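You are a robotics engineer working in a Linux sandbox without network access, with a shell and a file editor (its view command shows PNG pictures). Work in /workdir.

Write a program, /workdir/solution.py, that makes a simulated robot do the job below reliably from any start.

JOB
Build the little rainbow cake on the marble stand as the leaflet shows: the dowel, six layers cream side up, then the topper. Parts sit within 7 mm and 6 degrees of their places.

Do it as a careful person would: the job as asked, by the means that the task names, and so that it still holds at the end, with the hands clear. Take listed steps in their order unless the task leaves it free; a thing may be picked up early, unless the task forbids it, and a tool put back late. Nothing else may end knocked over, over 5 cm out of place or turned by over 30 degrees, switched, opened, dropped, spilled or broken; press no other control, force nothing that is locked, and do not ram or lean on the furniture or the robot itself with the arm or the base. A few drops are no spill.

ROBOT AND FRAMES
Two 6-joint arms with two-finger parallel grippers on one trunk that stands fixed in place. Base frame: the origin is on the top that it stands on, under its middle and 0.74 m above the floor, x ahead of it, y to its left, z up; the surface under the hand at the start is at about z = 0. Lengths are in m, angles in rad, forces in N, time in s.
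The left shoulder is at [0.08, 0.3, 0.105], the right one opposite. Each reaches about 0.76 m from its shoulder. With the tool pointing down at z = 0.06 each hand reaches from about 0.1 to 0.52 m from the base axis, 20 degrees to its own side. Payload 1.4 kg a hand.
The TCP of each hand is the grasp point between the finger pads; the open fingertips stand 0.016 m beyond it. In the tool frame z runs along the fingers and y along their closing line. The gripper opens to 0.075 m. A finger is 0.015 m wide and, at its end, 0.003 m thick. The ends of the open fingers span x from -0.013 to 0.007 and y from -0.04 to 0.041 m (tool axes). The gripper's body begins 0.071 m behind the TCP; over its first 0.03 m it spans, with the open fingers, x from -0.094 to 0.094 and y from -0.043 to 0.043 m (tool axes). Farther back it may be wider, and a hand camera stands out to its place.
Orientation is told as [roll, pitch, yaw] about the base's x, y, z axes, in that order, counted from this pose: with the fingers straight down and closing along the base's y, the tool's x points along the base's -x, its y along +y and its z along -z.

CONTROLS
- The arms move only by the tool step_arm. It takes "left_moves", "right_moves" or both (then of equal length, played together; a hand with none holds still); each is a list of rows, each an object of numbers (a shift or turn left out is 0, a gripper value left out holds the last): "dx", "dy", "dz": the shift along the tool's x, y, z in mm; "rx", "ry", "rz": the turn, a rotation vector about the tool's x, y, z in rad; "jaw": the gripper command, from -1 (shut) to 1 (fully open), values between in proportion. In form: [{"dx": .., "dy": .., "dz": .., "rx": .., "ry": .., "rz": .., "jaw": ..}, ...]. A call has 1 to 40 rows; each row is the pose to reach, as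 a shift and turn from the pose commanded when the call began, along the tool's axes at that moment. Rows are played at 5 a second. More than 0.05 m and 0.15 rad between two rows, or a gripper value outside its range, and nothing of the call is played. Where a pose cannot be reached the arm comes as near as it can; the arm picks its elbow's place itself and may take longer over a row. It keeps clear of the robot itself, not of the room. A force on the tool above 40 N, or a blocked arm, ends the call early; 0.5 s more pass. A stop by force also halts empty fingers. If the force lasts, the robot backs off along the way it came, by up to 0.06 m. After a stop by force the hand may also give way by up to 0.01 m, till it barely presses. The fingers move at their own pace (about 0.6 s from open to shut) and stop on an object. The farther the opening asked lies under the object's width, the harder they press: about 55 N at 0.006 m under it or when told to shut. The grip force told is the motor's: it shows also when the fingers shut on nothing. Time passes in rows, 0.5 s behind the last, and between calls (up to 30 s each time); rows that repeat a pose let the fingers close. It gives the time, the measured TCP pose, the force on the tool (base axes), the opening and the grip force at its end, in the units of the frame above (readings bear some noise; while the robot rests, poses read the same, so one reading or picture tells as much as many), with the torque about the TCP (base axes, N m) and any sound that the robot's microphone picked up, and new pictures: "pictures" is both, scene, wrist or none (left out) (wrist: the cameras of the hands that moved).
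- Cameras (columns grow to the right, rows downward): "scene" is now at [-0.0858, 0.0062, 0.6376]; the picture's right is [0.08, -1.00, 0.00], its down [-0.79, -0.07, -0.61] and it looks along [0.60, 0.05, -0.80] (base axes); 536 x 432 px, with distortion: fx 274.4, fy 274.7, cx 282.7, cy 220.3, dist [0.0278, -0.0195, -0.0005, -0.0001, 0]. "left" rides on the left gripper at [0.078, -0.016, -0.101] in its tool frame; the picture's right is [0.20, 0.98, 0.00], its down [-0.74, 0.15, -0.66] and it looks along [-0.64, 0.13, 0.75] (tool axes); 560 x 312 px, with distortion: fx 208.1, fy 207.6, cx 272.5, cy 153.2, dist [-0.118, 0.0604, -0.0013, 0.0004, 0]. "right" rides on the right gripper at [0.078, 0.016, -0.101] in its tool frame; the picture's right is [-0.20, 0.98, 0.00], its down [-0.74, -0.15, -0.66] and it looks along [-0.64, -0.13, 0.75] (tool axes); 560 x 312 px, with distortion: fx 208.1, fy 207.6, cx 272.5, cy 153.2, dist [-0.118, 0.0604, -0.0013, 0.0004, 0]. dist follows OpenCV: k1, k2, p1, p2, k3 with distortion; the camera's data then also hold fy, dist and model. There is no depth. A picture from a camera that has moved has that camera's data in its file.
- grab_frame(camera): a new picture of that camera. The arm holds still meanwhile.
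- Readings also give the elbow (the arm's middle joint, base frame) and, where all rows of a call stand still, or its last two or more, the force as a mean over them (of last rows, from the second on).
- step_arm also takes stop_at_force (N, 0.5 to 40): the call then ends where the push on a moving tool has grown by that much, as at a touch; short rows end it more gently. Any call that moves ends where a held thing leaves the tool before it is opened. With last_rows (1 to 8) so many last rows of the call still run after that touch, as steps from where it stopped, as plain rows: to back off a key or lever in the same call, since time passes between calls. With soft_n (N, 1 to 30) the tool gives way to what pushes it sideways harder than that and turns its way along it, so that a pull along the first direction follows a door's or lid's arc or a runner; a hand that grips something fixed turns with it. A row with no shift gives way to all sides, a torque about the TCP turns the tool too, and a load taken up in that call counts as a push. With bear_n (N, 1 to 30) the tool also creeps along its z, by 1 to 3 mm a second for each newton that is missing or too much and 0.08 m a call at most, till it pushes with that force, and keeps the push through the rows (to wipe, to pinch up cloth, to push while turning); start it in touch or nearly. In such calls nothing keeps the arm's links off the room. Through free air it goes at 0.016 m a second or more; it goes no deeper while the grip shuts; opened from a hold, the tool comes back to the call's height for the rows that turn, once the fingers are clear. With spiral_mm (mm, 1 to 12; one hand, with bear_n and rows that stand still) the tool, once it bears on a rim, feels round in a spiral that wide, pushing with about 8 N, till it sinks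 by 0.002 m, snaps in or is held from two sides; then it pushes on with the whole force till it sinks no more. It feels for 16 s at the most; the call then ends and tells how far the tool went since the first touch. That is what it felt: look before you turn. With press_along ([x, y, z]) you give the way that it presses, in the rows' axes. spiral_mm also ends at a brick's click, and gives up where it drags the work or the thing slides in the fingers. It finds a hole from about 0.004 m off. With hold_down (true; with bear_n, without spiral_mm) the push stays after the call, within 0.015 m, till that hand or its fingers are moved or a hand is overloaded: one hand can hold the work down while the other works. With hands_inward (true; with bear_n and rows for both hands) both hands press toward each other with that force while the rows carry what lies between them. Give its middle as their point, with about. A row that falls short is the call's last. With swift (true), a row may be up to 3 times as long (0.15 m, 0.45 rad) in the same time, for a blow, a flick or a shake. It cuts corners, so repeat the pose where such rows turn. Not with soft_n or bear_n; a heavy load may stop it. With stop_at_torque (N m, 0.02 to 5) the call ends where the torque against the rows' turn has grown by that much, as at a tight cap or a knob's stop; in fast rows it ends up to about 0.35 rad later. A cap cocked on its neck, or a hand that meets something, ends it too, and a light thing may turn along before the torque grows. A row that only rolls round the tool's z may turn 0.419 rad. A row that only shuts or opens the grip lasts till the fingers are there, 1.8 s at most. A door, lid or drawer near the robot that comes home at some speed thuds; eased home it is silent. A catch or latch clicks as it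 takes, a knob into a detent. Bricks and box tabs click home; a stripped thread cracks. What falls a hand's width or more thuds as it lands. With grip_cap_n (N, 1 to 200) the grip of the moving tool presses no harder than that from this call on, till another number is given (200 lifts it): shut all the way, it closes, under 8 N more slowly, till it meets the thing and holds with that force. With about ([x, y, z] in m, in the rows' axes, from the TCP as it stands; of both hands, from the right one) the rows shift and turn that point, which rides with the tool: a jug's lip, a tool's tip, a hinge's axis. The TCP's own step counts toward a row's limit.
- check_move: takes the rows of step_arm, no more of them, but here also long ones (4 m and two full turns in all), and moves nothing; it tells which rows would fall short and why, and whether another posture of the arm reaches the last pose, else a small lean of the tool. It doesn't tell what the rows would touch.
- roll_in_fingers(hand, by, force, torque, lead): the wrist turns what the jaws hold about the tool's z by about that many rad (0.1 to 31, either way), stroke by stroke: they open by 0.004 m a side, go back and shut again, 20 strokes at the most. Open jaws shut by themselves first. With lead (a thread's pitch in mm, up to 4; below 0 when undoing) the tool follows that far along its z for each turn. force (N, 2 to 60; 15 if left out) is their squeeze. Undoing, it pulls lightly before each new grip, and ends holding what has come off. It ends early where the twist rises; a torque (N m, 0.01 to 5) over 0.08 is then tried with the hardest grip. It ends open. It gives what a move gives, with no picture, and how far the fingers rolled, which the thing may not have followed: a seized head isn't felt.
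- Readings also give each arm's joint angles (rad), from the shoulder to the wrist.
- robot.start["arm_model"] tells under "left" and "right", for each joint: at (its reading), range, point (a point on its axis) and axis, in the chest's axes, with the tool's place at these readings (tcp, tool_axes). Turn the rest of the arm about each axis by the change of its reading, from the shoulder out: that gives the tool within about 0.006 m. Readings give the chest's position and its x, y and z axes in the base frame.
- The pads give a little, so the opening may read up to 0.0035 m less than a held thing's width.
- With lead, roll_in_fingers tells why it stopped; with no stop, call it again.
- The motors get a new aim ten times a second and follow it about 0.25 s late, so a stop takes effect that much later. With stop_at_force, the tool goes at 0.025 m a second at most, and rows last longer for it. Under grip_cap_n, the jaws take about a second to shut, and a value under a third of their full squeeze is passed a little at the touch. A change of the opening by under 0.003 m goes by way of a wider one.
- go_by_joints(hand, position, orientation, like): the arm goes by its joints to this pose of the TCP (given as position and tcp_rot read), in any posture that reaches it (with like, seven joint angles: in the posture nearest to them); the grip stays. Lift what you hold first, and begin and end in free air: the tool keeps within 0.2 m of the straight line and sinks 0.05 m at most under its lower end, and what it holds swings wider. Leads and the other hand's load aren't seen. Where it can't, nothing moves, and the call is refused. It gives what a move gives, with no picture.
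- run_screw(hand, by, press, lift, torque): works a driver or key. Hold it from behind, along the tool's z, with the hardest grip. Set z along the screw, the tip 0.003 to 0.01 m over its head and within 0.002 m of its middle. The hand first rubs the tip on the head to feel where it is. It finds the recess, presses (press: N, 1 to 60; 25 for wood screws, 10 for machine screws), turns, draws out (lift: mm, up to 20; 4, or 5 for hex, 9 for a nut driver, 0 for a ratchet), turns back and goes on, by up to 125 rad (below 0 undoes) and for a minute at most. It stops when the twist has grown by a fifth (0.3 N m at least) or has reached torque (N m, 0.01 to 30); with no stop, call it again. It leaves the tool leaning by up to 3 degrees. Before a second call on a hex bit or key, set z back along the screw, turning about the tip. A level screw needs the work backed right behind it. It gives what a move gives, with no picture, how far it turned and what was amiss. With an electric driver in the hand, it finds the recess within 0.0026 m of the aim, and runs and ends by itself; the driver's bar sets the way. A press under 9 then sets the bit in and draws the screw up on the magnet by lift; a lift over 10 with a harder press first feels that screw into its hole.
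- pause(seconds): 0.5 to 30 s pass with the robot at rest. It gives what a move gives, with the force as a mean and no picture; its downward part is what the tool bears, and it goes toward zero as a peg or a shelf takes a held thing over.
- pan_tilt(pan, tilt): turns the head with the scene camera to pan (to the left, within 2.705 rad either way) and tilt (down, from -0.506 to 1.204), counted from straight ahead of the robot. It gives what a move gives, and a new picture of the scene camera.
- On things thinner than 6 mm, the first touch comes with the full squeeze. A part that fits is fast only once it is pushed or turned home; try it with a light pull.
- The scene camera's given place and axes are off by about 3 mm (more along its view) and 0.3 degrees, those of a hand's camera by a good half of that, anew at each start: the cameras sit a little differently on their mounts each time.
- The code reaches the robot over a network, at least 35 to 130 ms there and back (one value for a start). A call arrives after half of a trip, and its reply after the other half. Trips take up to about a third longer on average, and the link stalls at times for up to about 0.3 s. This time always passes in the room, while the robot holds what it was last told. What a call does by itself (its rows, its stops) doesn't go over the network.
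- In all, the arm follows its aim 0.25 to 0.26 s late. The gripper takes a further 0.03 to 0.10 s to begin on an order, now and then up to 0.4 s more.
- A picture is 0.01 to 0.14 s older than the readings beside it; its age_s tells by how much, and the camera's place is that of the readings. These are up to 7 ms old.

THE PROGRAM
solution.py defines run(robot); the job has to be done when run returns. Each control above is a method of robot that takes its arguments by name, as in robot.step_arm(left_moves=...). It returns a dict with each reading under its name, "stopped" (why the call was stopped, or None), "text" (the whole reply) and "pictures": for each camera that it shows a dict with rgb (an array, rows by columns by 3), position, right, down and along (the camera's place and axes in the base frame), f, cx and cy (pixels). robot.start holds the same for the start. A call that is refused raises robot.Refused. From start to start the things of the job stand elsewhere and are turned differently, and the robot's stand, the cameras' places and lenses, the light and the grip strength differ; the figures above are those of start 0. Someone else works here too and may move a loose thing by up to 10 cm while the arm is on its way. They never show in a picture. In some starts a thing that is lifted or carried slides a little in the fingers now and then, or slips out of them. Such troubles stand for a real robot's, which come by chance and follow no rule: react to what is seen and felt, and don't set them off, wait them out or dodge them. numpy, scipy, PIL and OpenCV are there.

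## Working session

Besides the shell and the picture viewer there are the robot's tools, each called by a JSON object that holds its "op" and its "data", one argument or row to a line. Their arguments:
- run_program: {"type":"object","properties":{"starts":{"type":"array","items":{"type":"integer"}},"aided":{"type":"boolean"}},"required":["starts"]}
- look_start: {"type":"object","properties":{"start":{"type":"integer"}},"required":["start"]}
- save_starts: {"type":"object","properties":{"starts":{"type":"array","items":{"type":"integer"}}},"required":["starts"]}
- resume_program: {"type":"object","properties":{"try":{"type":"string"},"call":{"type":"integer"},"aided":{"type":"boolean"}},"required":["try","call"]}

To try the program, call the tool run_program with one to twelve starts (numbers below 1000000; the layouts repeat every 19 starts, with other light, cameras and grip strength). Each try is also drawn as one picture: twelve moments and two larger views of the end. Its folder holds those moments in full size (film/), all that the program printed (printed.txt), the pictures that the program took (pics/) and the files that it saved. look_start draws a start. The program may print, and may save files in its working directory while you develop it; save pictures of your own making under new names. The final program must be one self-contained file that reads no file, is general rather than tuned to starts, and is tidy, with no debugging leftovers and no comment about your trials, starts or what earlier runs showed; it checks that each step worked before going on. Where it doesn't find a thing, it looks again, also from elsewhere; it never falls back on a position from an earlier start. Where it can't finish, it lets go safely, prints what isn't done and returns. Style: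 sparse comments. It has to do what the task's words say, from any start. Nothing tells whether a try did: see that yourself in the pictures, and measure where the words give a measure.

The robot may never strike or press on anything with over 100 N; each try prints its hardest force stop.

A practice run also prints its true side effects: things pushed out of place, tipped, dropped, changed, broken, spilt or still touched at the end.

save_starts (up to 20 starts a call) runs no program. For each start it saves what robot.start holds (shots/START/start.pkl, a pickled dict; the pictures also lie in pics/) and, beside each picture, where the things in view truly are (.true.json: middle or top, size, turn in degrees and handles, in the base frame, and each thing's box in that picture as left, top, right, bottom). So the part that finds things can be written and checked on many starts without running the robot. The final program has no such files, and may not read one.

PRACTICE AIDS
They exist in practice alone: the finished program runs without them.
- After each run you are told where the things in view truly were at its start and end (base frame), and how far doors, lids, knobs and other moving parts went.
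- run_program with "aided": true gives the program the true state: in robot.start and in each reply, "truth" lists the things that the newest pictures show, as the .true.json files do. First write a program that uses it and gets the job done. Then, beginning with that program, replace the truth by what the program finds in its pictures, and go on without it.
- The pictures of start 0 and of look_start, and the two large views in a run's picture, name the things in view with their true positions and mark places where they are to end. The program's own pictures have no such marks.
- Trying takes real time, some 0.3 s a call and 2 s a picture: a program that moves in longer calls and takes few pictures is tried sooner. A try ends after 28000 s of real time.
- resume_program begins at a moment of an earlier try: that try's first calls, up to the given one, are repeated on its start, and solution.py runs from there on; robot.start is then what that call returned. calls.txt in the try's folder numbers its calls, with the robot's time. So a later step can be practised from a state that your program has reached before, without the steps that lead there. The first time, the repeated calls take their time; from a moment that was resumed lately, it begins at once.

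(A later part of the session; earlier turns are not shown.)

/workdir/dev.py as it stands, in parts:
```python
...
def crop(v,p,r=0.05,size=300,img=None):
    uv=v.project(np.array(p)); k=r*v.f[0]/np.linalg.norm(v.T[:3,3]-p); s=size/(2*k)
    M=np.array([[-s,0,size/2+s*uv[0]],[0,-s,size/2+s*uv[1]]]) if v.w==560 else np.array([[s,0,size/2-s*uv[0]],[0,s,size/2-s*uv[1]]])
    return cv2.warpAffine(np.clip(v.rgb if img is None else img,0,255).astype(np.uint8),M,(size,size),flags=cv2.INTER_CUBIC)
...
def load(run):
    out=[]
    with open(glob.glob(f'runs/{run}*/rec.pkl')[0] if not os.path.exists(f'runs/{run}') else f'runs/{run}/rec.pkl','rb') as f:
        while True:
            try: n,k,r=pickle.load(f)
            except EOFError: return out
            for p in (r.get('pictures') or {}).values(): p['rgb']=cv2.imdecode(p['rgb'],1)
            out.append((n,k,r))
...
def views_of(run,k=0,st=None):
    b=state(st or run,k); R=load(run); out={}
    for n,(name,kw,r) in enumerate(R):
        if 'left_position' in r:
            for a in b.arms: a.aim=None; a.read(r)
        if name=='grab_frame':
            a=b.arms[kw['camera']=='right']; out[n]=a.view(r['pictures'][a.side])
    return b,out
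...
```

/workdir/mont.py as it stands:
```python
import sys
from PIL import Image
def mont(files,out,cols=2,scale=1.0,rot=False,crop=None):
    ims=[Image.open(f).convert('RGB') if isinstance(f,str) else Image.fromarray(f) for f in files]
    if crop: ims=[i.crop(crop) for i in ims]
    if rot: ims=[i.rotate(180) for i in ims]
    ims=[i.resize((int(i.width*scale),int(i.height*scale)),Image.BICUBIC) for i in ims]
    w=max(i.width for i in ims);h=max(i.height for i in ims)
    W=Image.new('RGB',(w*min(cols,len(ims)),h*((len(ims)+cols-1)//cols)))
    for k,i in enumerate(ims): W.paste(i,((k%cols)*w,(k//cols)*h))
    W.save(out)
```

```bash
cd /workdir && cat src/kin.py src/cam.py src/render.py
```

```text
import itertools

import cv2
import numpy as np
from scipy import ndimage
from scipy.optimize import least_squares
from scipy.spatial import cKDTree
from scipy.spatial.transform import Rotation

AHEAD, LEFT, UP = np.eye(3)
TOOL_DOWN = np.diag([-1.0, 1.0, -1.0])
MOVING = [0, 1, 3, 4, 5, 6]


def norm(v):
    return np.sqrt(np.einsum("...i,...i", v, v))


def unit(v):
    return v / norm(v)[..., None]


def along(axis, amount):
    return np.asarray(amount, float)[..., None] * axis


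def across(ray):
    return unit(np.cross(ray, UP))


def rot(v):
    v = np.asarray(v, float)
    angle = norm(v)[..., None, None] + 1e-12
    K = v[..., [[0, 2, 1], [2, 0, 0], [1, 0, 0]]] * [[0, -1, 1], [1, 0, -1], [-1, 1, 0]] / angle
    return np.eye(3) + np.sin(angle) * K + (1 - np.cos(angle)) * K @ K


def turn(axis, angle):
    return rot(along(axis, angle))


def rotvec(R):
    return Rotation.from_matrix(R).as_rotvec()


def swing(a, b):
    """The shortest turn that takes direction a to b."""
    axis = np.cross(a, b) + 1e-12 * AHEAD
    return turn(unit(axis), np.arctan2(norm(axis), a @ b))


def angle_about(axis, a, b):
    flat = (a * b).sum(-1) - (a * axis).sum(-1) * (b * axis).sum(-1)
    return np.arctan2((np.cross(a, b) * axis).sum(-1), flat)


def times(R, v):
    return np.einsum("...ij,...j->...i", R, v)


def pose(R=np.eye(3), p=(0, 0, 0)):
    T = np.zeros(np.broadcast_shapes(R.shape[:-2], np.shape(p)[:-1]) + (4, 4))
    T[..., :3, :3], T[..., :3, 3], T[..., 3, 3] = R, p, 1
    return T


def inv(T):
    back = np.swapaxes(T[..., :3, :3], -1, -2)
    return pose(back, -times(back, T[..., :3, 3]))


def apply(T, points):
    """Points moved by a pose, or by each of a stack of poses."""
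    if T.ndim == 2 or np.ndim(points) == 1:
        return times(T[..., :3, :3], points) + T[..., :3, 3]
    return points @ np.swapaxes(T[..., :3, :3], -1, -2) + T[..., None, :3, 3]


def shifted(T, d):
    return pose(T[..., :3, :3], T[..., :3, 3] + d)


def circle(n, whole=2 * np.pi):
    return np.arange(n) * whole / n


def ring(radius, z, n):
    a = circle(n)
    return np.stack([radius * np.cos(a), radius * np.sin(a), np.full(n, z)], 1)


def grid(*values):
    return np.array(list(itertools.product(*values))).T


def tipped(toward, tilt, spin):
    return turn(UP, toward) @ turn(LEFT, tilt) @ turn(UP, spin)


def tool_axes(heading, lean):
    """Fingers down, their tips swung out by lean toward the heading."""
    return turn(UP, heading) @ turn(-LEFT, lean) @ TOOL_DOWN


def reached(q):
    return np.isfinite(q).all(-1)


class Chain:
    """A turning foot, three parallel hinges and two wrist axes that cross."""

    def __init__(self, model, chest):
        self.at = np.array(model["at"])[MOVING]
        self.low, self.high = np.array(model["range"])[MOVING].T
        self.points = apply(chest, np.array(model["point"])[MOVING])
        self.axes = unit(np.array(model["axis"])[MOVING] @ chest[:3, :3].T)
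        self.tool = chest @ pose(rot(rotvec(np.array(model["tool_axes"]).T)), model["tcp"])
        self.foot = self.points[0]
        self.points[4] += self.axes[4] * ((self.points[5] - self.points[4]) @ self.axes[4])

    def frames(self, q):
        turns = turn(self.axes, q - self.at)
        steps = pose(turns, self.points - times(turns, self.points))
        for i in range(1, 6):
            steps[..., i, :, :] = steps[..., i - 1, :, :] @ steps[..., i, :, :]
        R = steps[..., :3, :3]
        return steps[..., 5, :, :] @ self.tool, times(R, self.points) + steps[..., :3, 3], times(R, self.axes)

    def fk(self, q):
        return self.frames(q)[0]

    def jacobian(self, q):
        T, points, axes = self.frames(q)
        return T, np.vstack([np.cross(axes, T[:3, 3] - points).T, axes.T])

    def bearing(self, p):
        return angle_about(UP, AHEAD, p - self.foot)

    def ik(self, goal):
        """Joint angles for the goal, limits aside; NaN where it is too far."""
        _, shoulder, elbow, wrist, cross, _ = self.points
        spin, hinge, _, _, side, roll = self.axes
        moved = goal @ inv(self.tool)
        heading = angle_about(spin, cross - self.foot, apply(moved, cross) - self.foot)
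        moved = pose(turn(spin, -heading), self.foot) @ shifted(moved, -self.foot)
        new_roll = moved[..., :3, :3] @ roll
        new_side = unit(np.cross(hinge, new_roll)) * np.sign(np.cross(hinge, roll) @ side)
        pitch = angle_about(hinge, side, new_side)
        span = apply(moved, cross) - turn(hinge, pitch) @ (cross - wrist) - shoulder
        upper, fore = elbow - shoulder, wrist - elbow
        cosine = (norm(span) ** 2 - upper @ upper - fore @ fore) / (2 * norm(upper) * norm(fore))
        bend = np.arccos(np.where(np.abs(cosine) < 1, cosine, np.nan)) - angle_about(hinge, upper, fore)
        lift = angle_about(hinge, upper + turn(hinge, bend) @ fore, span)
        return self.at + np.stack([heading, lift, bend, pitch - lift - bend,
                                   angle_about(new_side, turn(hinge, pitch) @ roll, new_roll),
                                   angle_about(new_roll, new_side, moved[..., :3, :3] @ side)], -1)


def blur(image, sigma):
    return cv2.GaussianBlur(image, (0, 0), sigma, borderType=cv2.BORDER_REPLICATE)


def saturation(rgb):
    return (rgb.max(-1) - rgb.min(-1)) / (rgb.max(-1) + 10)


def plainness(rgb):
    return np.clip((0.36 - saturation(rgb)) / 0.14, 0, 1)


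def balanced(rgb):
    """The picture with its pale, plain areas brought to one tint and brightness."""
    some, tint = blur(rgb, 1.5)[::4, ::4], [1.04, 1.0, 0.96]
    white = np.percentile(some.min(-1), 90) + 1
    plain = some[(saturation(some) < 0.22) & (some.min(-1) > 0.6 * white)]
    cast = np.median(np.vstack([plain / plain.mean(-1, keepdims=True), [tint] * 500]), 0)
    return rgb * (tint / cast * np.clip(170 / white, 0.8, 1.4)).astype(np.float32)


class View:
    """One picture with its lens; T is the camera's pose in the base frame."""

    def __init__(self, picture):
        self.rgb = balanced(np.asarray(picture["rgb"], np.float32))
        self.h, self.w = self.rgb.shape[:2]
        self.f = np.array([picture["f"], picture.get("fy", picture["f"])])
        self.c = np.array([picture["cx"], picture["cy"]])
        self.dist = np.array(picture.get("dist", np.zeros(5)), float)
        axes = np.array([picture["right"], picture["down"], picture["along"]]).T
        self.told = pose(Rotation.from_matrix(axes).as_matrix(), picture["position"])
        self.T, self.arm = self.told, None
        self.robot = self.dark_masses()

    def dark_masses(self):
        """Mask of the robot's black parts."""
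        smooth = blur(self.rgb, 0.8)
        high, low = smooth.max(-1), smooth.min(-1)
        dark = ((high < 0.5 * np.percentile(low, 90)) & (high - low < 0.2 * high + 4)).astype(np.uint8)
        _, labels, stats, _ = cv2.connectedComponentsWithStats(cv2.morphologyEx(dark, cv2.MORPH_OPEN, np.ones((3, 3))))
        large = stats[:, cv2.CC_STAT_AREA] > 700
        large[0] = False
        return cv2.dilate(large[labels].astype(np.uint8), np.ones((5, 5))) > 0

    def pixels(self, local):
        x, y = np.moveaxis(np.clip(local[..., :2] / np.maximum(local[..., 2:], 1e-3), -3, 3), -1, 0)
        k1, k2, p1, p2, k3 = self.dist
        r2 = x * x + y * y
        k = 1 + r2 * (k1 + r2 * (k2 + r2 * k3))
        u = x * k + 2 * p1 * x * y + p2 * (r2 + 2 * x * x)
        v = y * k + p1 * (r2 + 2 * y * y) + 2 * p2 * x * y
        return np.stack([u, v], -1) * self.f + self.c

    def project(self, points):
        return self.pixels(apply(inv(self.T), points))

    def rays(self, uv):
        """Unit rays in the camera's axes."""
        uv = np.asarray(uv, float)
        K = np.array([[self.f[0], 0, self.c[0]], [0, self.f[1], self.c[1]], [0, 0, 1]])
        xy = cv2.undistortPoints(uv.reshape(-1, 1, 2), K, self.dist).reshape(uv.shape)
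        return unit(np.concatenate([xy, np.ones(uv.shape[:-1] + (1,))], -1))

    def at_height(self, uv, z):
        d = self.rays(uv) @ self.T[:3, :3].T
        return self.T[:3, 3] + d * (z - self.T[2, 3]) / d[..., 2:]

    def inside(self, uv, margin=0):
        return np.all((uv >= margin) & (uv <= np.array([self.w, self.h]) - 1 - margin), -1)


def sample(view, points, image=None):
    uv = view.project(points).astype(np.float32)
    flat = uv.reshape(len(uv), -1, 2)
    image = view.rgb if image is None else image
    values = cv2.remap(image, flat[..., 0], flat[..., 1], cv2.INTER_LINEAR, borderMode=cv2.BORDER_REPLICATE)
    return values.reshape(uv.shape[:-1] + image.shape[2:])


class Balls:
    """Balls of one size, squashed along z."""

    def __init__(self, centres, radius, half_height, paint):
        self.scale = np.array([1 / radius, 1 / radius, 1 / half_height])
        self.centres, self.paint = np.array(centres) * self.scale, paint

    def hits(self, o, d):
        o, d = o * self.scale, d * self.scale
        length = np.sqrt(np.einsum("ij,ij->i", d, d))
        to = self.centres - o
        b = (d / length[:, None]) @ to.T
        gap = b * b - ((to * to).sum(1) - 1)
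        i = np.flatnonzero((gap > 0).any(1))
        t = np.where(gap[i] > 0, b[i] - np.sqrt(np.abs(gap[i])), np.inf)
        nearest, t = t.argmin(1), t.min(1) / length[i]
        yield i, t, unit((d[i] * t[:, None] - to[nearest]) * self.scale), self.paint


class Lathe:
    """A profile of (radius, z) points turned about z, run from the bottom outward and up."""

    def __init__(self, profile, paints, frame=np.eye(4), cut=None):
        self.profile, self.paints, self.frame, self.cut = profile, paints, frame, cut

    def hits(self, o, d):
        R = self.frame[:3, :3]
        o, d = (o - self.frame[:3, 3]) @ R, d @ R
        dd, od, oo = d[:, 0] ** 2 + d[:, 1] ** 2, d[:, :2] @ o[:2], o[:2] @ o[:2]
        near = np.flatnonzero(od * od > dd * (oo - max(r for r, _ in self.profile) ** 2))
        d, dd, od = d[near], dd[near], od[near]
        dz = np.where(np.abs(d[:, 2]) < 1e-9, 1e-9, d[:, 2])
        for (r0, z0), (r1, z1), paint in zip(self.profile, self.profile[1:], self.paints):
            if z0 == z1:
                t = (z0 - o[2]) / dz
                r2 = oo + t * (2 * od + t * dd)
                ok = (r2 >= min(r0, r1) ** 2) & (r2 <= max(r0, r1) ** 2) & (dz * (r1 - r0) > 0)
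            else:
                slope = (r1 - r0) / (z1 - z0)
                r = r0 + slope * (o[2] - z0)
                a, b = dd - (slope * dz) ** 2 + 1e-12, od - r * slope * dz
                gap = b * b - a * (oo - r * r)
                t = (-b - np.sign(z1 - z0) * np.sqrt(np.abs(gap))) / a
                z = o[2] + t * dz
                ok = (gap > 0) & (z >= min(z0, z1)) & (z <= max(z0, z1))
            if self.cut is not None:
                ok &= o[1] + t * d[:, 1] > self.cut
            i = np.flatnonzero(ok & (t > 0))
            normal = np.empty((len(i), 3))
            normal[:, :2] = unit(o[:2] + d[i, :2] * t[i, None] + 1e-12) * (z1 - z0)
            normal[:, 2] = r0 - r1
            yield near[i], t[i], normal / np.hypot(z1 - z0, r1 - r0) @ R.T, paint


class Shape:
    """groups lists the paints that are plain, of a first hue, of a second hue and of any other."""

    def __init__(self, parts, rings, middle=None, groups=None):
        self.parts, self.middle, self.groups = parts, middle, groups
        self.hull = np.vstack([ring(r, z, 16) for r, z in rings])

    def cast(self, o, d):
        depth, normal, paint = np.full(len(d), np.inf), np.zeros((len(d), 3)), np.full(len(d), -1)
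        for part in self.parts:
            for i, t, n, k in part.hits(o, d):
                front = t < depth[i]
                i = i[front]
                depth[i], normal[i], paint[i] = t[front], n[front], k
        return depth, normal, paint


def spread(values, known):
    """Fill the unknown pixels from the nearest known ones."""
    known = known.astype(np.float32)[..., None]
    both = np.concatenate([values * known, known], -1).astype(np.float32)
    both = blur(both, 1.2) + 1e-2 * blur(both, 3.0) + 1e-6 * both.mean((0, 1)) + 1e-12
    return both[..., :-1] / both[..., -1:]


class Patch:
    """The part of a picture round a thing, compared with a drawing of its shape."""

    def __init__(self, view, shape, T, stride, hidden):
        self.view, self.shape, self.stride = view, shape, stride
        local = apply(inv(view.T) @ T, shape.hull)
        uv = view.pixels(local)
        self.low = np.maximum(np.floor(uv.min(0) - 7 * stride), 0).astype(int)
        high = np.minimum(uv.max(0) + 8 * stride, [view.w, view.h])
        self.size = w, h = tuple(int(n) for n in (high - self.low) // stride)
        self.usable = min(w, h) > 8 and local[:, 2].min() > 0.01
        if not self.usable:
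            return
        window = np.s_[self.low[1]:self.low[1] + h * stride, self.low[0]:self.low[0] + w * stride]
        self.rgb = blur(self.shrink(view.rgb[window]), 0.6)
        self.free = self.shrink((view.robot | hidden)[window].astype(np.float32)) < 0.3
        n = 3 if w * h < 3000 else 2
        grid = np.stack(np.meshgrid(np.arange(w * n), np.arange(h * n)), -1)
        grid = grid + np.random.default_rng(0).random(grid.shape)
        self.rays = view.rays(grid * stride / n - 0.5 + self.low)

    def shrink(self, image):
        return cv2.resize(image, self.size, interpolation=cv2.INTER_AREA)

    def compare(self, T):
        """Normal equations for a shift and turn of T, the share of contrast explained, the colours."""
        view, fine = self.view, self.rays.shape[:2]
        C = inv(T) @ view.T
        depth, normal, paint = self.shape.cast(C[:3, 3], self.rays.reshape(-1, 3) @ C[:3, :3].T)
        hit = paint >= 0
        cover = self.shrink(hit.reshape(fine).astype(np.float32))
        alpha = blur(cover, 1.0)
        use = self.free & (blur(cover, 1.4) > 0.03)
        if (use & (cover > 0.5)).sum() < 12:
            return None
        back = spread(self.rgb, self.free & (alpha < 0.02)) * (1 - alpha[..., None])
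        light = np.c_[np.ones(len(hit)), normal].astype(np.float32).reshape(fine + (4,))
        paints = np.flatnonzero(np.bincount(paint[hit]))
        masks = [(paint == k).reshape(fine + (1,)) for k in paints]
        basis = np.concatenate([blur(self.shrink(light * m), 1.0) for m in masks], -1)
        A, y = basis[use].astype(float), (self.rgb - back)[use]
        ridge = np.diag(np.tile([1e-2, 0.3, 0.3, 0.3], len(paints)))
        weight = np.ones(len(A))
        for _ in range(2):
            tint = np.linalg.solve((A.T * weight) @ A + ridge, (A.T * weight) @ y)
            error = np.linalg.norm(y - A @ tint, axis=1)
            weight = 1 / (1 + (error / (3 * np.median(error) + 8)) ** 2)
        drawn = (basis @ tint.astype(np.float32) + back).astype(np.float32)
        gv, gu = (g[use] for g in np.gradient(drawn, axis=(0, 1)))
        far = self.shrink(np.where(hit, depth, 0).reshape(fine).astype(np.float32))
        far = blur(far, 1.4)[use] / blur(cover, 1.4)[use]
        local = unit(self.shrink(self.rays)[use]) * far[:, None]
        lever = apply(view.T, local) - T[:3, 3]
        moves = np.stack([np.broadcast_to(e, lever.shape) for e in np.eye(3)] + [np.cross(e, lever) for e in np.eye(3)])
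        flow = (view.pixels(local + 1e-5 * moves @ view.T[:3, :3]) - view.pixels(local)) / (1e-5 * self.stride)
        J = -(flow[..., :1] * gu + flow[..., 1:] * gv)
        J = np.concatenate([J, cv2.Laplacian(drawn, -1)[use][None]])
        J = J - A @ (np.linalg.solve((A.T * weight) @ A + ridge, A.T * weight) @ J)
        miss = y - A @ tint
        noise = 8 * ((weight * error ** 2).sum() / (3 * weight.sum()) + 1)
        Jw = (J * weight[:, None]).reshape(7, -1) / noise
        H, g = Jw @ J.reshape(7, -1).T, Jw @ miss.ravel()
        H[6, 6] += 10
        H, g = H[:6, :6] - np.outer(H[:6, 6], H[6, :6]) / H[6, 6], g[:6] - H[:6, 6] * g[6] / H[6, 6]
        sv, su = (s[use] for s in np.gradient(self.rgb, axis=(0, 1)))
        match = (su * gu + sv * gv).sum() / np.sqrt((su ** 2 + sv ** 2).sum() * (gu ** 2 + gv ** 2).sum() + 1e-9)
        colours = {}
        for j, k in enumerate(paints):
            share = A[:, 4 * j]
            if share.sum() > 1:
                colours[k] = A[:, 4 * j:4 * j + 4].sum(0) @ tint[4 * j:4 * j + 4] / share.sum()
        return H, g, match, colours


class Fit:
    def __init__(self, T, match=0.0, colours=None):
        self.T, self.match, self.colours = T, match, colours or {}
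        self.p, self.axis = T[:3, 3], T[:3, 2]


def best_of(fits, least=-np.inf):
    return max((found for found in fits if found and found.match > least), key=lambda found: found.match, default=None)


def fit(view, shape, T, strides, loose, hidden=False, locked=(0, 0, 0)):
    """Move a shape till its drawing matches the picture; loose says how far it may shift and turn, but not about locked."""
    first, result = T, Fit(T)
    prior = np.diag(np.r_[np.ones(3) / loose[0], np.ones(3) / loose[1]] ** 2)
    prior[3:, 3:] += 1e6 * np.outer(locked, locked)
    for stride in strides:
        patch = Patch(view, shape, T, stride, hidden)
        for _ in range(7):
            terms = patch.usable and patch.compare(T)
            if not terms:
                break
            H, g, match, colours = terms
            gone = np.r_[T[:3, 3] - first[:3, 3], rotvec(T[:3, :3] @ first[:3, :3].T)]
            step = np.linalg.solve(H + prior, g - prior @ gone)
            after = apply(pose(rot(step[3:]) @ T[:3, :3], T[:3, 3] + step[:3]), shape.hull)
            moved = np.abs(view.project(after) - view.project(apply(T, shape.hull))).max() / stride
            step *= min(1.0, 3.0 / (moved + 1e-9))
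            T = pose(rot(step[3:]) @ T[:3, :3], T[:3, 3] + step[:3])
            result = Fit(T, match, colours)
            if moved < (0.08 if stride == strides[-1] else 0.2):
                break
    return result


def edge_tensor(image, faint):
    """Strength and doubled direction of the edges, the strength levelled off above faint."""
    gv, gu = np.gradient(image, axis=(0, 1))
    uu, vv, uv = (blur((a * b).sum(-1), 0.5) for a, b in ((gu, gu), (gv, gv), (gu, gv)))
    return np.stack([uu + vv, uu - vv, 2 * uv]) / (uu + vv + faint ** 2)


def seek(view, shape, T, reach, hidden=False, count=3):
    """Poses across the line of sight, best first, where the shape's edges lie on the picture's."""
    hull = apply(inv(view.T) @ T, shape.hull)
    middle, uv = hull.mean(0), view.pixels(hull)
    pad = int(1.2 * reach * view.f[0] / max(middle[2], 0.08)) + 1
    low = np.maximum(uv.min(0) - 4, -pad).astype(int)
    high = np.minimum(uv.max(0) + 5, [view.w + pad, view.h + pad]).astype(int)
    if min(high - low) < 9 or hull[:, 2].min() < 0.01:
        return []
    rays = view.rays(np.stack(np.meshgrid(*map(np.arange, low, high)), -1))
    C = inv(T) @ view.T
    _, normal, paint = shape.cast(C[:3, 3], rays.reshape(-1, 3) @ C[:3, :3].T)
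    drawing = np.c_[0.3 * normal, paint[:, None] == np.unique(paint)].reshape(rays.shape[:2] + (-1,))
    drawn = edge_tensor(blur(drawing.astype(np.float32), 0.9), 0.15)[1:]
    free = ~(view.robot | hidden)
    shown = np.vstack([edge_tensor(np.log(blur(view.rgb, 0.6) + 25), 0.04)[1:] * free, [free]]).astype(np.float32)
    shown = np.pad(shown, ((0, 0), (2 * pad,) * 2, (2 * pad,) * 2))[:, low[1] + pad:high[1] + 3 * pad, low[0] + pad:high[0] + 3 * pad]
    score = sum(cv2.matchTemplate(a, b, cv2.TM_CCORR) for a, b in zip(shown, [*drawn, -0.25 * (drawn ** 2).sum(0)]))
    peaks = np.argwhere(score == ndimage.maximum_filter(score, 7))
    peaks = peaks[np.argsort(-score[tuple(peaks.T)])[:count]]
    moved = view.rays(view.pixels(middle) + peaks[:, ::-1] - pad) * norm(middle) - middle
    return [Fit(shifted(T, view.T[:3, :3] @ d), match=score[tuple(peak)] / ((drawn ** 2).sum() + 1)) for d, peak in zip(moved, peaks)]


def guess_poses(view, shape, hues, middle, turns, reach, hidden):
    """Poses near a place, best first, whose outline and colours agree with the picture."""
    cell, half = 0.002, 19
    ray = middle - view.T[:3, 3]
    steps = np.arange(-half - reach // cell, half + reach // cell + 1) * cell
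    plane = middle + along(across(ray), steps) + along(np.cross(unit(ray), across(ray)), steps)[:, None]
    pixel = norm(ray) / view.f[0] / cell
    rgb = sample(view, plane, blur(view.rgb, max(0.5 / pixel, 0.3)))
    free = (sample(view, plane, (view.robot | hidden) * 1.0) < 0.5) & view.inside(view.project(plane))
    shown = (np.vstack([hues(rgb), edge_tensor(np.log(rgb + 25), 0.06)[1:], [free]]) * free).astype(np.float32)
    inner = np.abs(steps) < (half + 0.5) * cell
    rays = unit(plane[inner][:, inner] - view.T[:3, 3])
    guesses = []
    for R in turns:
        paint = shape.cast(shape.middle - ray @ R, rays.reshape(-1, 3) @ R)[2].reshape(rays.shape[:2])
        kinds = blur(np.stack([np.isin(paint, k) for k in shape.groups], -1).astype(np.float32), max(0.7 * pixel, 0.6))
        white, first, second, other = np.moveaxis(kinds, -1, 0)
        _, *edges = 0.8 * edge_tensor(kinds, 0.2)
        plain = 0.5 * (white - first - other)
        drawn = [plain, 2 * first - white, 2 * second - white, 2 * edges[0], 2 * edges[1],
                 -0.8 * np.maximum(plain, 0) - 0.7 * (first ** 2 + second ** 2) - edges[0] ** 2 - edges[1] ** 2]
        score = sum(cv2.matchTemplate(a, b.astype(np.float32), cv2.TM_CCORR) for a, b in zip(shown, drawn))
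        i, j = np.unravel_index(score.argmax(), score.shape)
        guesses.append(Fit(pose(R, plane[i + half, j + half] - R @ shape.middle), match=score[i, j]))
    return sorted(guesses, key=lambda guess: -guess.match)


def guess_near(view, shape, hues, T, reach, roll, hidden=False):
    """The best pose across the line of sight and rolled about it by up to that much."""
    middle = apply(T, shape.middle)
    turns = turn(unit(middle - view.T[:3, 3]), np.arange(-roll, roll + 0.01, 0.15)) @ T[:3, :3]
    return max(guess_poses(view, shape, hues, middle, turns, reach, hidden),
               key=lambda guess: guess.match * (1 - 0.25 * norm(guess.axis - T[:3, 2])))
```

```bash
cd /workdir && cat dev.py src/exp_drop.py stash.sh lg.sh pv.py tt.py fin.py; ls runs; ./build.sh
```

```text
import os; os.environ["OMP_NUM_THREADS"]=os.environ["OPENBLAS_NUM_THREADS"]="1"; import cv2; cv2.setNumThreads(1)
import pickle,glob,json,sys,time,os
from mont import mont
for f in ['kin','cam']+[x for x in ['render','find','topper','arm','room','parts','plan','job'] if os.path.exists(f'src/{x}.py')]: exec(compile(open(f'src/{f}.py').read(),f'src/{f}.py','exec'))
np.set_printoptions(precision=4,suppress=True,linewidth=200)
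def crop(v,p,r=0.05,size=300,img=None):
    uv=v.project(np.array(p)); k=r*v.f[0]/np.linalg.norm(v.T[:3,3]-p); s=size/(2*k)
    M=np.array([[-s,0,size/2+s*uv[0]],[0,-s,size/2+s*uv[1]]]) if v.w==560 else np.array([[s,0,size/2-s*uv[0]],[0,s,size/2-s*uv[1]]])
    return cv2.warpAffine(np.clip(v.rgb if img is None else img,0,255).astype(np.uint8),M,(size,size),flags=cv2.INTER_CUBIC)
def shot(s):
    d=pickle.load(open(f'shots/{s}/start.pkl','rb')); T={}
    for c in ['scene','left','right']:
        for t in json.load(open(f'shots/{s}/pics/000_{c}.true.json'))['things']: T[t['name']]=t
    return d,T
def mm(x): return (np.asarray(x)*1000).round().astype(int).tolist()
def load(run):
    out=[]
    with open(glob.glob(f'runs/{run}*/rec.pkl')[0] if not os.path.exists(f'runs/{run}') else f'runs/{run}/rec.pkl','rb') as f:
        while True:
            try: n,k,r=pickle.load(f)
            except EOFError: return out
            for p in (r.get('pictures') or {}).values(): p['rgb']=cv2.imdecode(p['rgb'],1)
            out.append((n,k,r))
class Replay:
    """Feeds recorded replies back, in order."""
    class Refused(Exception): pass
    class End(BaseException): pass
    def __init__(s,run,upto=10**9):
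        s.R=load(run); s.start=s.R[0][2]; s.n=0; s.truth={t['name']:t for t in s.start.get('truth') or []}; s.upto=upto; s.t=0
        globals()['_REC']=s
    def __getattr__(s,name):
        def call(**k):
            if s.n+1>=len(s.R) or s.n>=s.upto or s.R[s.n+1][0]!=name: raise s.End(f'{s.n} {name}')
            s.n+=1; r=s.R[s.n][2]; s.t=r.get('t',s.t)
            for t in r.get('truth') or []: s.truth[t['name']]=t
            if 'refused' in r: raise s.Refused(r['refused'])
            return r
        return call
def log(*a): print('[%d]'%_REC.n,*a)
def truth(part):
    t = _REC.truth.get({'dowel': 'cake dowel', 'topper': 'rainbow topper'}.get(part.name, part.name + ' sponge layer'))
    return ('TRUE', [round(x * 1000) for x in t['centre']], t.get('tilt'), t.get('yaw')) if t else ''
def mm(x): return (np.asarray(x, float) * 1000).round(1).tolist()
def outline(v,shape,T,r=0.07,size=380,at=None,col=(255,0,0)):
    p=apply(T,shape.hull).mean(0) if at is None else at
    im=crop(v,p,r,size); uv=v.project(p); s=size/(2*r*v.f[0]/np.linalg.norm(v.T[:3,3]-p))*(-1 if v.w==560 else 1)
    g=np.stack(np.meshgrid(np.arange(size),np.arange(size)),-1); C=inv(T)@v.T
    d,n,k=shape.cast(C[:3,3],v.rays((g-size/2)/s+uv).reshape(-1,3)@C[:3,:3].T)
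    m=(k>=0).reshape(size,size).astype(np.uint8); e=(m-cv2.erode(m,np.ones((3,3))))>0
    e&=((g.sum(-1)//4)%2==0); im[e]=col
    return im
class _REC: n=0; truth={}
COL=np.array([[235,235,235],[190,190,190],[120,80,40],[120,40,160],[30,70,200],[30,150,50],[230,210,20],[240,130,20],[210,30,30]],np.uint8)
def drawing(v,shape,T,r=0.05,size=200):
    p=apply(T,shape.middle)
    im=crop(v,p,r,size); uv=v.project(p); s=size/(2*r*v.f[0]/np.linalg.norm(v.T[:3,3]-p))*(-1 if v.w==560 else 1)
    g=np.stack(np.meshgrid(np.arange(size),np.arange(size)),-1); C=inv(T)@v.T
    d,n,k=shape.cast(C[:3,3],v.rays((g-size/2)/s+uv).reshape(-1,3)@C[:3,:3].T); k=k.reshape(size,size)
    b=im.copy(); b[k>=0]=COL[k[k>=0]]
    return np.hstack([im,b])
def checkpoint(b): pass
def trouble_hook(b): pass
def state(run,k=-1):
    import types
    m=sys.modules['sol']=types.ModuleType('sol'); m.__dict__.update(globals())
    f=sorted(glob.glob(f'runs/{run}*/state_*.pkl') or glob.glob(f'old_states/{run}*/state_*.pkl'),key=lambda f:float(f.split('state_')[1][:-4]))[k]
    return pickle.load(open(f,'rb'))[0]
def views_of(run,k=0,st=None):
    b=state(st or run,k); R=load(run); out={}
    for n,(name,kw,r) in enumerate(R):
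        if 'left_position' in r:
            for a in b.arms: a.aim=None; a.read(r)
        if name=='grab_frame':
            a=b.arms[kw['camera']=='right']; out[n]=a.view(r['pictures'][a.side])
    return b,out
def scenes(runs=None):
    """(label, picture, truth by name) of all overlook pictures in runs."""
    import os
    cache=pickle.load(open('scenes.pkl','rb')) if os.path.exists('scenes.pkl') else {}
    for d in sorted(glob.glob('runs/*/rec.pkl')):
        run=d.split('/')[1]
        if run in cache: continue
        T={}; cache[run]=[]
        try: R=load(run)
        except Exception: continue
        for n,(name,k,r) in enumerate(R):
            for t in r.get('truth') or []: T[t['name']]=t
            if name=='pan_tilt': cache[run].append((f'{run}:{n}',r['pictures']['scene'],dict(T)))
        pickle.dump(cache,open('scenes.pkl','wb'))
    return [x for run,v in cache.items() for x in v if runs is None or any(r in run for r in runs)]

def _drop(self, part, tilt, height, which):
    planner = Planner(self.room, part, self.mouth()); self.pick(part, planner); arm = self.busy
    R = tipped(*grid(circle(24), [tilt], circle(24)))
    p = planner.free_places(arm)[which] if which < 2 else self.room.stand + [0, 0.02, 0]
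    if which == 1: p = np.array([0.33, 0.13 * np.sign(arm.chain.foot[1]) + self.room.stand[1], BOARD])
    q = arm.solve(pose(R, p + height * UP - times(R, part.middle)) @ inv(self.hold))
    cost = arm.strain(q); ok = np.isfinite(cost)
    cost[ok] += 100 * (self.room.room_for(arm.body(q[ok], WIDE), np.ones((1, 3))) < 0.012)
    log('drop', part.name, mm(p), cost.min())
    self.go(arm, q[cost.argmin()]); self.rig.grip(arm, gape(self.width)); self.note_hold(part, None)
    self.rig.glide(arm, shifted(arm.tool(), 0.06 * UP), 0.02)
def _build(self):
    for arm in self.arms: self.rig.anchor(arm, posture(arm, *PARKED))
    self.survey(self.parts[0], self.parts[-1]); self.calibrate()
    odd = self.room.stand[1] > 0
    _drop(self, self.parts[0], 0.5, 0.09, 1 if odd else 2)
    part = self.parts[4]; planner = Planner(self.room, part, self.mouth() + POLE * UP)
    flip = pose(turn(LEFT, np.pi), LAYER_H * UP); keep = Baker.note_part
    Baker.note_part = lambda s, p, T: keep(s, p, T @ flip if p is part else T)
    part.T = part.T @ flip; part.track = lambda view, T, reach: Fit(Layer.track(part, view, T @ flip, reach).T @ flip)
    try:
        self.pick(part, planner); Baker.note_part = keep; self.place(part, planner)
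    except Trouble as t: log(t)
    del part.track; Baker.note_part = keep
    self.park(); self.rig.overlook(0.0)
    for name in ('cake dowel', 'yellow sponge layer'):
        c = np.array(_REC.truth[name]['centre']); log(_REC.truth[name])
        for arm in self.arms:
            for beside in (AHEAD, LEFT)[:1 + (name == 'cake dowel')]:
                try:
                    other = self.rig.other(arm)
                    self.go(arm, self.room.viewpoint(arm, c, ring(0.06, 0, 6), other.body(other.q), beside, 0.62), NARROW); self.rig.look(arm)
                except Trouble as t: log(t)
            self.go(arm, posture(arm, *PARKED))
    checkpoint(self)
Baker.build = _build
#!/bin/bash
# move all states away except those of the runs named
for f in runs/*/state_*.pkl; do d=$(basename $(dirname $f)); mkdir -p old_states/$d; mv $f old_states/$d/; done 2>/dev/null
for r in "$@"; do for d in old_states/$r*; do cp $d/*.pkl runs/$(basename $d)/; done; done
#!/bin/bash
sed 's/np\.[a-z]*[0-9]*//g; s/array//g; s/, /,/g' runs/$1*/log.txt | cut -c1-${2:-210}
from dev import *
run=sys.argv[1]; R=load(run); ims=[]
for n in sys.argv[2:]:
    r=R[int(n)][2]; p=list(r['pictures'].values())[0]['rgb']; im=np.ascontiguousarray(p[::-1,::-1] if p.shape[1]==560 else p)
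    cv2.putText(im,n,(5,18),0,.6,(255,255,0),2); ims.append(im)
mont(ims,'v/a.png',2 if len(ims)<5 else 3,1.6 if len(ims)<5 else 1.15)
from dev import *
R=load(sys.argv[1]); key=sys.argv[2]; last=None
for n,(name,k,r) in enumerate(R):
    for t in r.get('truth') or []:
        if key in t['name']:
            cur=([round(x*1000) for x in t['centre']],t.get('tilt'),t.get('yaw'))
            if cur!=last: print(n,name,r.get('t'),cur)
            last=cur
from dev import *
for run in sys.argv[1:]:
    T={}
    for n,k,r in load(run):
        for t in r.get('truth') or []: T[t['name']]=t
    for n,t in T.items():
        if any(w in n for w in ORDER+['cake dowel','topper','stand']): print(n,t['centre'],t['tilt'],t['foot_top_z'])
002_start1
003_start0
004_start0
005_start8
006_start8
007_start14
007_start3
007_start8
008_start11
008_start16
008_start2
009_start4
009_start8
010_start4
010_start8
011_start4
011_start8
012_start8
013_start8
014_start8
015_start8
016_start21
016_start23
017_start21
017_start23
018_start19
018_start24
019_start19
019_start24
```

```bash
cd /workdir && cat > t40.py <<'E'
from dev import *
ims=[]
for run in ['019_start19','019_start24']:
    b,V=views_of(run,-1); R=load(run); T={}
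    for n,(name,k,r) in enumerate(R):
        for t in r.get('truth') or []: T[t['name']]=t
        if n in V and n>34:
            c=np.array(T['cake dowel']['centre']); y=np.array(T['yellow sponge layer']['centre'])
            v=V[n]
            print(run,n,v.arm.side,T['cake dowel'])
            tgt=c if n<46 else y
            im=crop(v,tgt,0.075,380); cv2.putText(im,f'{run[-2:]}:{n}',(5,18),0,.6,(255,255,0),2); ims.append(im)
mont(ims,'v/a.png',4,1)
E
python3 t40.py
```

```text
019_start19 36 left {'name': 'cake dowel', 'centre': [0.353, -0.046, 0.013], 'size': [0.01, 0.01, 0.119], 'yaw': -31.0, 'tilt': 90, 'foot_top_z': [0.006, 0.02]}
019_start19 38 left {'name': 'cake dowel', 'centre': [0.353, -0.046, 0.013], 'size': [0.01, 0.01, 0.119], 'yaw': -31.0, 'tilt': 90, 'foot_top_z': [0.006, 0.02]}
019_start19 41 right {'name': 'cake dowel', 'centre': [0.353, -0.046, 0.013], 'size': [0.01, 0.01, 0.119], 'yaw': -31.0, 'tilt': 90, 'foot_top_z': [0.006, 0.02]}
019_start19 43 right {'name': 'cake dowel', 'centre': [0.353, -0.046, 0.013], 'size': [0.01, 0.01, 0.119], 'yaw': -31.0, 'tilt': 90, 'foot_top_z': [0.006, 0.02]}
019_start19 46 right {'name': 'cake dowel', 'centre': [0.353, -0.046, 0.013], 'size': [0.01, 0.01, 0.119], 'yaw': -31.0, 'tilt': 90, 'foot_top_z': [0.006, 0.02]}
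019_start24 38 left {'name': 'cake dowel', 'centre': [0.297, -0.046, 0.047], 'size': [0.01, 0.01, 0.119], 'yaw': 142.0, 'tilt': 90, 'foot_top_z': [0.041, 0.054]}
019_start24 40 left {'name': 'cake dowel', 'centre': [0.297, -0.046, 0.047], 'size': [0.01, 0.01, 0.119], 'yaw': 142.0, 'tilt': 90, 'foot_top_z': [0.041, 0.054]}
019_start24 43 right {'name': 'cake dowel', 'centre': [0.297, -0.046, 0.047], 'size': [0.01, 0.01, 0.119], 'yaw': 142.0, 'tilt': 90, 'foot_top_z': [0.041, 0.054]}
019_start24 45 right {'name': 'cake dowel', 'centre': [0.297, -0.046, 0.047], 'size': [0.01, 0.01, 0.119], 'yaw': 142.0, 'tilt': 90, 'foot_top_z': [0.041, 0.054]}
019_start24 48 left {'name': 'cake dowel', 'centre': [0.297, -0.046, 0.047], 'size': [0.01, 0.01, 0.119], 'yaw': 142.0, 'tilt': 90, 'foot_top_z': [0.041, 0.054]}
019_start24 51 right {'name': 'cake dowel', 'centre': [0.297, -0.046, 0.047], 'size': [0.01, 0.01, 0.119], 'yaw': 142.0, 'tilt': 90, 'foot_top_z': [0.041, 0.054]}
```

View /workdir/v/a.png

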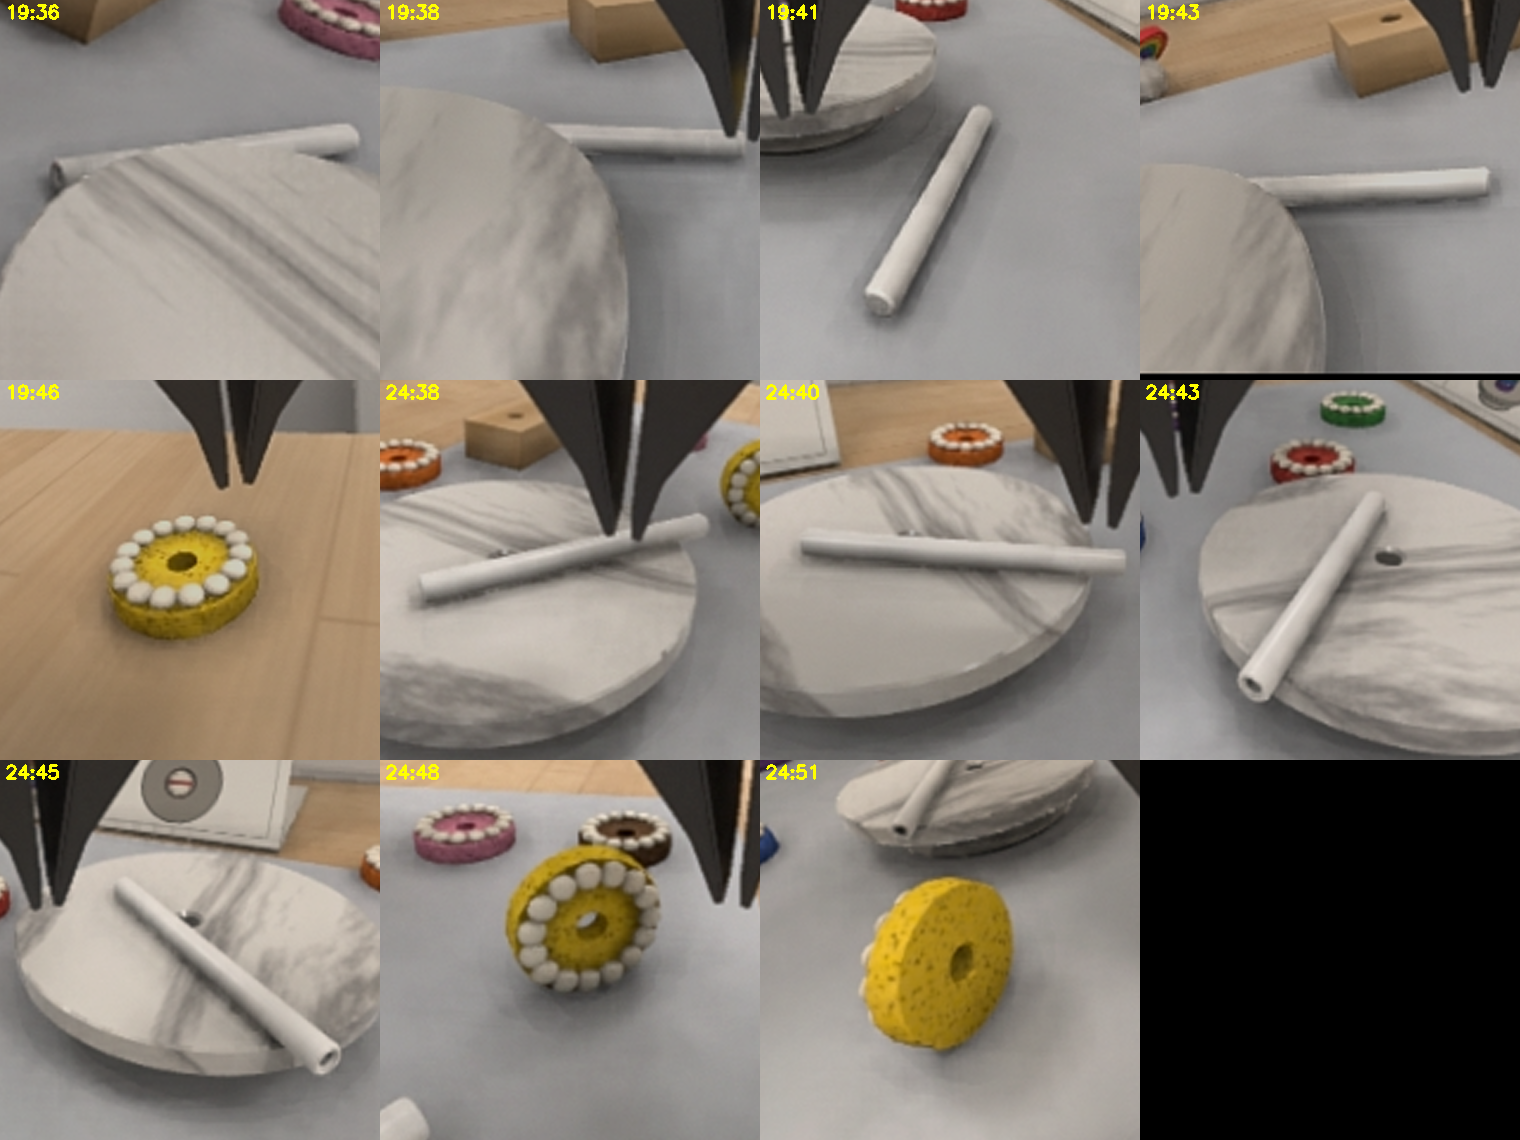

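```bash
cd /workdir && ./lg.sh 017_start21 | grep -n -i -A14 "choose topper" | head -50; python3 tt.py 017_start21 topper | head -12; cat ed.py
```

```text
179:[173 328s] choose topper right 0.28 lean 0.58 width 5.6 q [ 0.346   0.0432  2.0636  0.4429  1.3287 -0.3871]
180-[175 331s]    guesses [(243,[0.0,0.0,1000.0]),(243,[0.0,-0.0,1000.0]),(188,[0.0,0.0,1000.0])]
181-[175 331s] spot ([387.5,-148.6,7.4],[-18.5,-24.0,999.5],(0.81)) was [396.2,-155.8,8.0] ('TRUE',[391,-150,39],0,-131.0)
182:[175 331s] choose topper right -0.4 lean 0.58 width 5.6 q [ 0.364   0.029   2.0792  0.4535  1.3019 -0.4354]
183-[177 340s]    pin -4.4 0.01 -5.0 5.0
184-[177 340s] at grasp [405.1,-135.8,-9.3] [-75.0,85.9,993.5] 0.57 off [-9.5,-1.5,25.4] lag [-2.7,-5.2,-2.7,2.3,-2.5,-2.8]
185-[179 346s]    pin -3.5 -0.06 0.5 10.5
186-[179 346s] at grasp [425.8,-115.7,-19.5] [-58.4,66.3,996.1] 0.61 off [-16.1,-3.2,27.4] lag [-0.3,3.8,1.4,-7.1,2.8,-2.0]
187-[181 352s]    pin -1.8 -0.03 -4.5 0.5
188-[181 352s] at grasp [444.7,-105.7,-29.6] [-63.5,65.8,995.8] 0.73 off [-10.9,-8.4,20.6] lag [-0.8,2.3,-1.9,-6.7,2.5,-0.1]
189-[182 354s] opening 3.3
190-[183 356s] seat cost 0.19 layover inf
191-[183 356s] viewpoint left 353 [-0.2,0.22,0.3,0.5,0.18] room 40.5 cos -0.35
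192-[186 360s]    pin -4.6 0.0 -5.0 5.0
193-[186 360s]    right held [329.4,39.5,166.3] [0.8,-10.3,999.9] 0.66 mouth [342.3,25.6,139.5] [-3.1,-19.0,999.8] 0.91
194-[187 360s] TROUBLE topper the left hand does not see it in the fingers
195-[187 360s] CHECKPOINT
196-[190 369s] stock ([347.5,10.0,4.0],(0.49)) (([0.53  ,0.2575,0.002 ]),(1.7854463)) (([0.295,0.535,0.042]),(0.23186135))
--
201:[195 384s] choose topper left 1.0 lean 0.47 width 5.6 q [ 0.9528  0.4171  1.6009  0.9832  1.1225 -1.3181]
202-[198 394s]    guesses [(46,[-414.5,-718.0,-559.2]),(45,[-214.6,-800.8,-559.2]),(45,[0.0,-829.0,-559.2])]
203-[198 394s] spot None was [259.8,-42.2,-8.3] ('TRUE',[211,-115,31],44,-118.0)
204-[198 394s] TROUBLE topper it is not where it was
205-[198 394s] CHECKPOINT
206-[200 403s] stock ([345.0,7.5,4.0],(0.5)) (([0.5275,0.2575,0.002 ]),(1.8288097)) (([0.295,0.535,0.042]),(0.24285272))
207-[200 403s] topper guess [194.9,-104.7,8.7] 299
208-[200 403s] search topper ([195.1,-104.7,8.3],[532.1,-446.5,719.3]) ('TRUE',[210,-116,31],44,-118.0)
209:[200 403s] choose topper left 1.37 lean 0.99 width 5.6 q [ 0.9628  0.746   1.2186  0.9911  0.7767 -0.3831]
210-[202 413s]    guesses [(17,[-586.2,-586.2,-559.2]),(16,[-414.5,-718.0,-559.2]),(15,[-214.6,-800.8,-559.2])]
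211-[202 413s] spot None was [195.1,-104.7,8.3] ('TRUE',[210,-116,31],44,-118.0)
212-[202 413s] TROUBLE topper it is not where it was
213-[202 413s] CHECKPOINT
214-[202 413s] Traceback (most recent call last):
215-  File "solution.py",line 1855,in add
216-    self.pick(part,planner)
217-    ~~~~~~~~~^^^^^^^^^^^^^^^
218-  File "solution.py",line 1657,in pick
219-    self.inspect(arm,part)
220-    ~~~~~~~~~~~~^^^^^^^^^^^
221-  File "solution.py",line 1636,in inspect
222-    raise Trouble("it is not where it was")
223-sol.Trouble: it is not where it was
0 start 0.0 ([391, -150, 39], 0, -131.0)
176 step_arm 340.1 ([399, -135, 31], 44, -144.0)
178 step_arm 346.2 ([399, -135, 31], 44, -145.0)
180 step_arm 352.2 ([399, -134, 31], 44, -148.0)
182 step_arm 353.7 ([403, -138, 31], 43, -138.0)
183 step_arm 355.7 ([405, -138, 58], 43, -138.0)
185 step_arm 360.3 ([310, -28, 232], 43, -125.0)
186 grab_frame None ([310, -29, 232], 43, -125.0)
189 step_arm 368.0 ([263, -383, 183], 48, 149.0)
190 pan_tilt 369.1 ([263, -383, 183], 48, 148.0)
191 step_arm 374.7 ([226, -81, 106], 43, -136.0)
192 step_arm 378.1 ([223, -83, 61], 43, -137.0)
def sub(f,a,b,n=1):
    s=open(f).read(); assert s.count(a)>=1,(f,a); open(f,'w').write(s.replace(a,b) if n==0 else s.replace(a,b,n))
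def cut(f,start,end=None,new=''):
    s=open(f).read(); i=s.index(start); j=s.index(end,i+1) if end else len(s)
    open(f,'w').write(s[:i]+new+s[j:]); return s[i:j]
```

```bash
cd /workdir && cat t24.py; cat t36.py; cat t34.py | head -30
```

```text
from dev import *
import dev
tops=pickle.load(open('top_scene.pkl','rb'))
class Fake:
    def __init__(s,d): s.start=d
def setup(s):
    d,T=shot(s); b=Baker(Fake(d)); th=b.room.things
    def P(n,z=None):
        t=T[n]; return pose(turn(UP,np.radians(t['yaw'])),t['centre'])
    st=np.array(T['marble cake stand']['centre'])*[1,1,0]+STAND_TOP*UP
    b.placed=7; b.note_cake(st); b.room.board=Box(P('grey backdrop board'),BOARD_HALF)
    if 'dowel rest' in T: th['rest']=Box(P('dowel rest'),np.array(T['dowel rest']['size'])/2)
    for n in ('pink','brown'):
        if n+' sponge layer' in T: th[n]=Cylinder(pose(p=np.array(T[n+' sponge layer']['centre'])-.008*UP),LAYER_R,LAYER_H)
    c=np.array(T['rainbow cake leaflet']['centre']); sl=np.arctan(LEAFLET_SLOPE)
    th['leaflet']=Box(pose(rot([0,sl,0]),c),np.array([.004,.21,.148]))
    return b,T,st+POLE*UP
if __name__=='__main__':
  for s in range(19):
    b,T,mouth=setup(s); p=b.parts[-1]; tt=T['rainbow topper']
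    if tt['tilt']==0 and s>2: continue
    lo=0.008*(tt['foot_top_z'][0]>-.0135)
    for k,T0 in enumerate([tops[s]] if s not in (0,11) else [pose(R,np.array(tt['centre'])-R@(.0305*UP)) for R in tipped(circle(6),np.radians(tt['tilt']),np.pi/2)]):
        p.T=shifted(T0,(lo-apply(T0,p.shape.hull)[:,2].min())*UP)
        t=time.time(); P=Planner(b.room,p,mouth); t1=time.time(); o=P.choose()
        print(s,tt['tilt'],'to',round(np.degrees(np.arctan2(p.T[1,2],p.T[0,2]))),round(o.cost,1),o.arm and (o.arm.side,mm(p.widths[o.index]),round(np.degrees(p.lean[o.index])),mm(o.T[:3,3]),o.T[:3,2].round(2)),round(t1-t,1),round(time.time()-t1,1))
from t24 import *
rng=np.random.default_rng(int(sys.argv[2]))
kind=sys.argv[1]
for s in (0,2,4,3,8,16):
    for k in range(2 if kind=='flip' else 3):
        b,T,mouth=setup(s); st=mouth-POLE*UP
        for n in ('cake','dowel'): b.room.things.pop(n)
        b.placed=0 if kind=='dowel' else 2; b.note_cake(st); p=b.parts[b.placed]
        while True:
            c=st*[1,1,0]+rng.uniform(-.17,.17,3)*[.8,1.3,0]
            R=tipped(rng.uniform(0,6.28),np.pi if kind=='flip' else np.pi/2,0)
            T0=pose(R,c-R@p.middle); T0=shifted(T0,(BOARD*(b.room.off_board(c)<0)-apply(T0,p.shape.hull)[:,2].min())*UP)
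            if b.room.distance(apply(T0,p.shape.hull)).min()>.01 and c[0]>.14: break
        b.note_part(p,T0)
        t=time.time(); P=Planner(b.room,p,st if kind=='dowel' else mouth); o=P.choose()
        print(s,mm(c[:2]),'to',round(np.degrees(np.arctan2(p.T[1,2],p.T[0,2]))),'cost',round(o.cost,1),o.arm and (o.arm.side,'lean',round(np.degrees(p.lean[o.index])),mm(p.level[o.index]),'direct' if np.allclose(o.T,p.T,atol=.005) else (mm(o.T[:3,3]),o.T[:3,2].round(2))),round(time.time()-t,1),'s',flush=True)
from dev import *
items=[(f's{s}',shot(s)[0]['pictures']['scene'],shot(s)[1]) for s in range(19)]+scenes()
keep=Plan.peaks
for lab,p,T in items:
    if 'marble cake stand' not in T: continue
    v=View(p); c=np.array(T['marble cake stand']['centre']); room=Room(None); Plan.peaks=keep; bd=find_board(v); room.board=Box(bd.T if bd else pose(turn(UP,np.pi/2),T['grey backdrop board']['centre']),BOARD_HALF)
    def pk(s,score,floor): globals()['P']=keep(s,score,0); return keep(s,score,floor)
    Plan.peaks=pk; find_stand(v,room)
    print(lab,bd and round(float(bd.match),2),[(round(float(s),2),round(1000*norm((q-c)[:2]))) for q,s in P[:2]])
```

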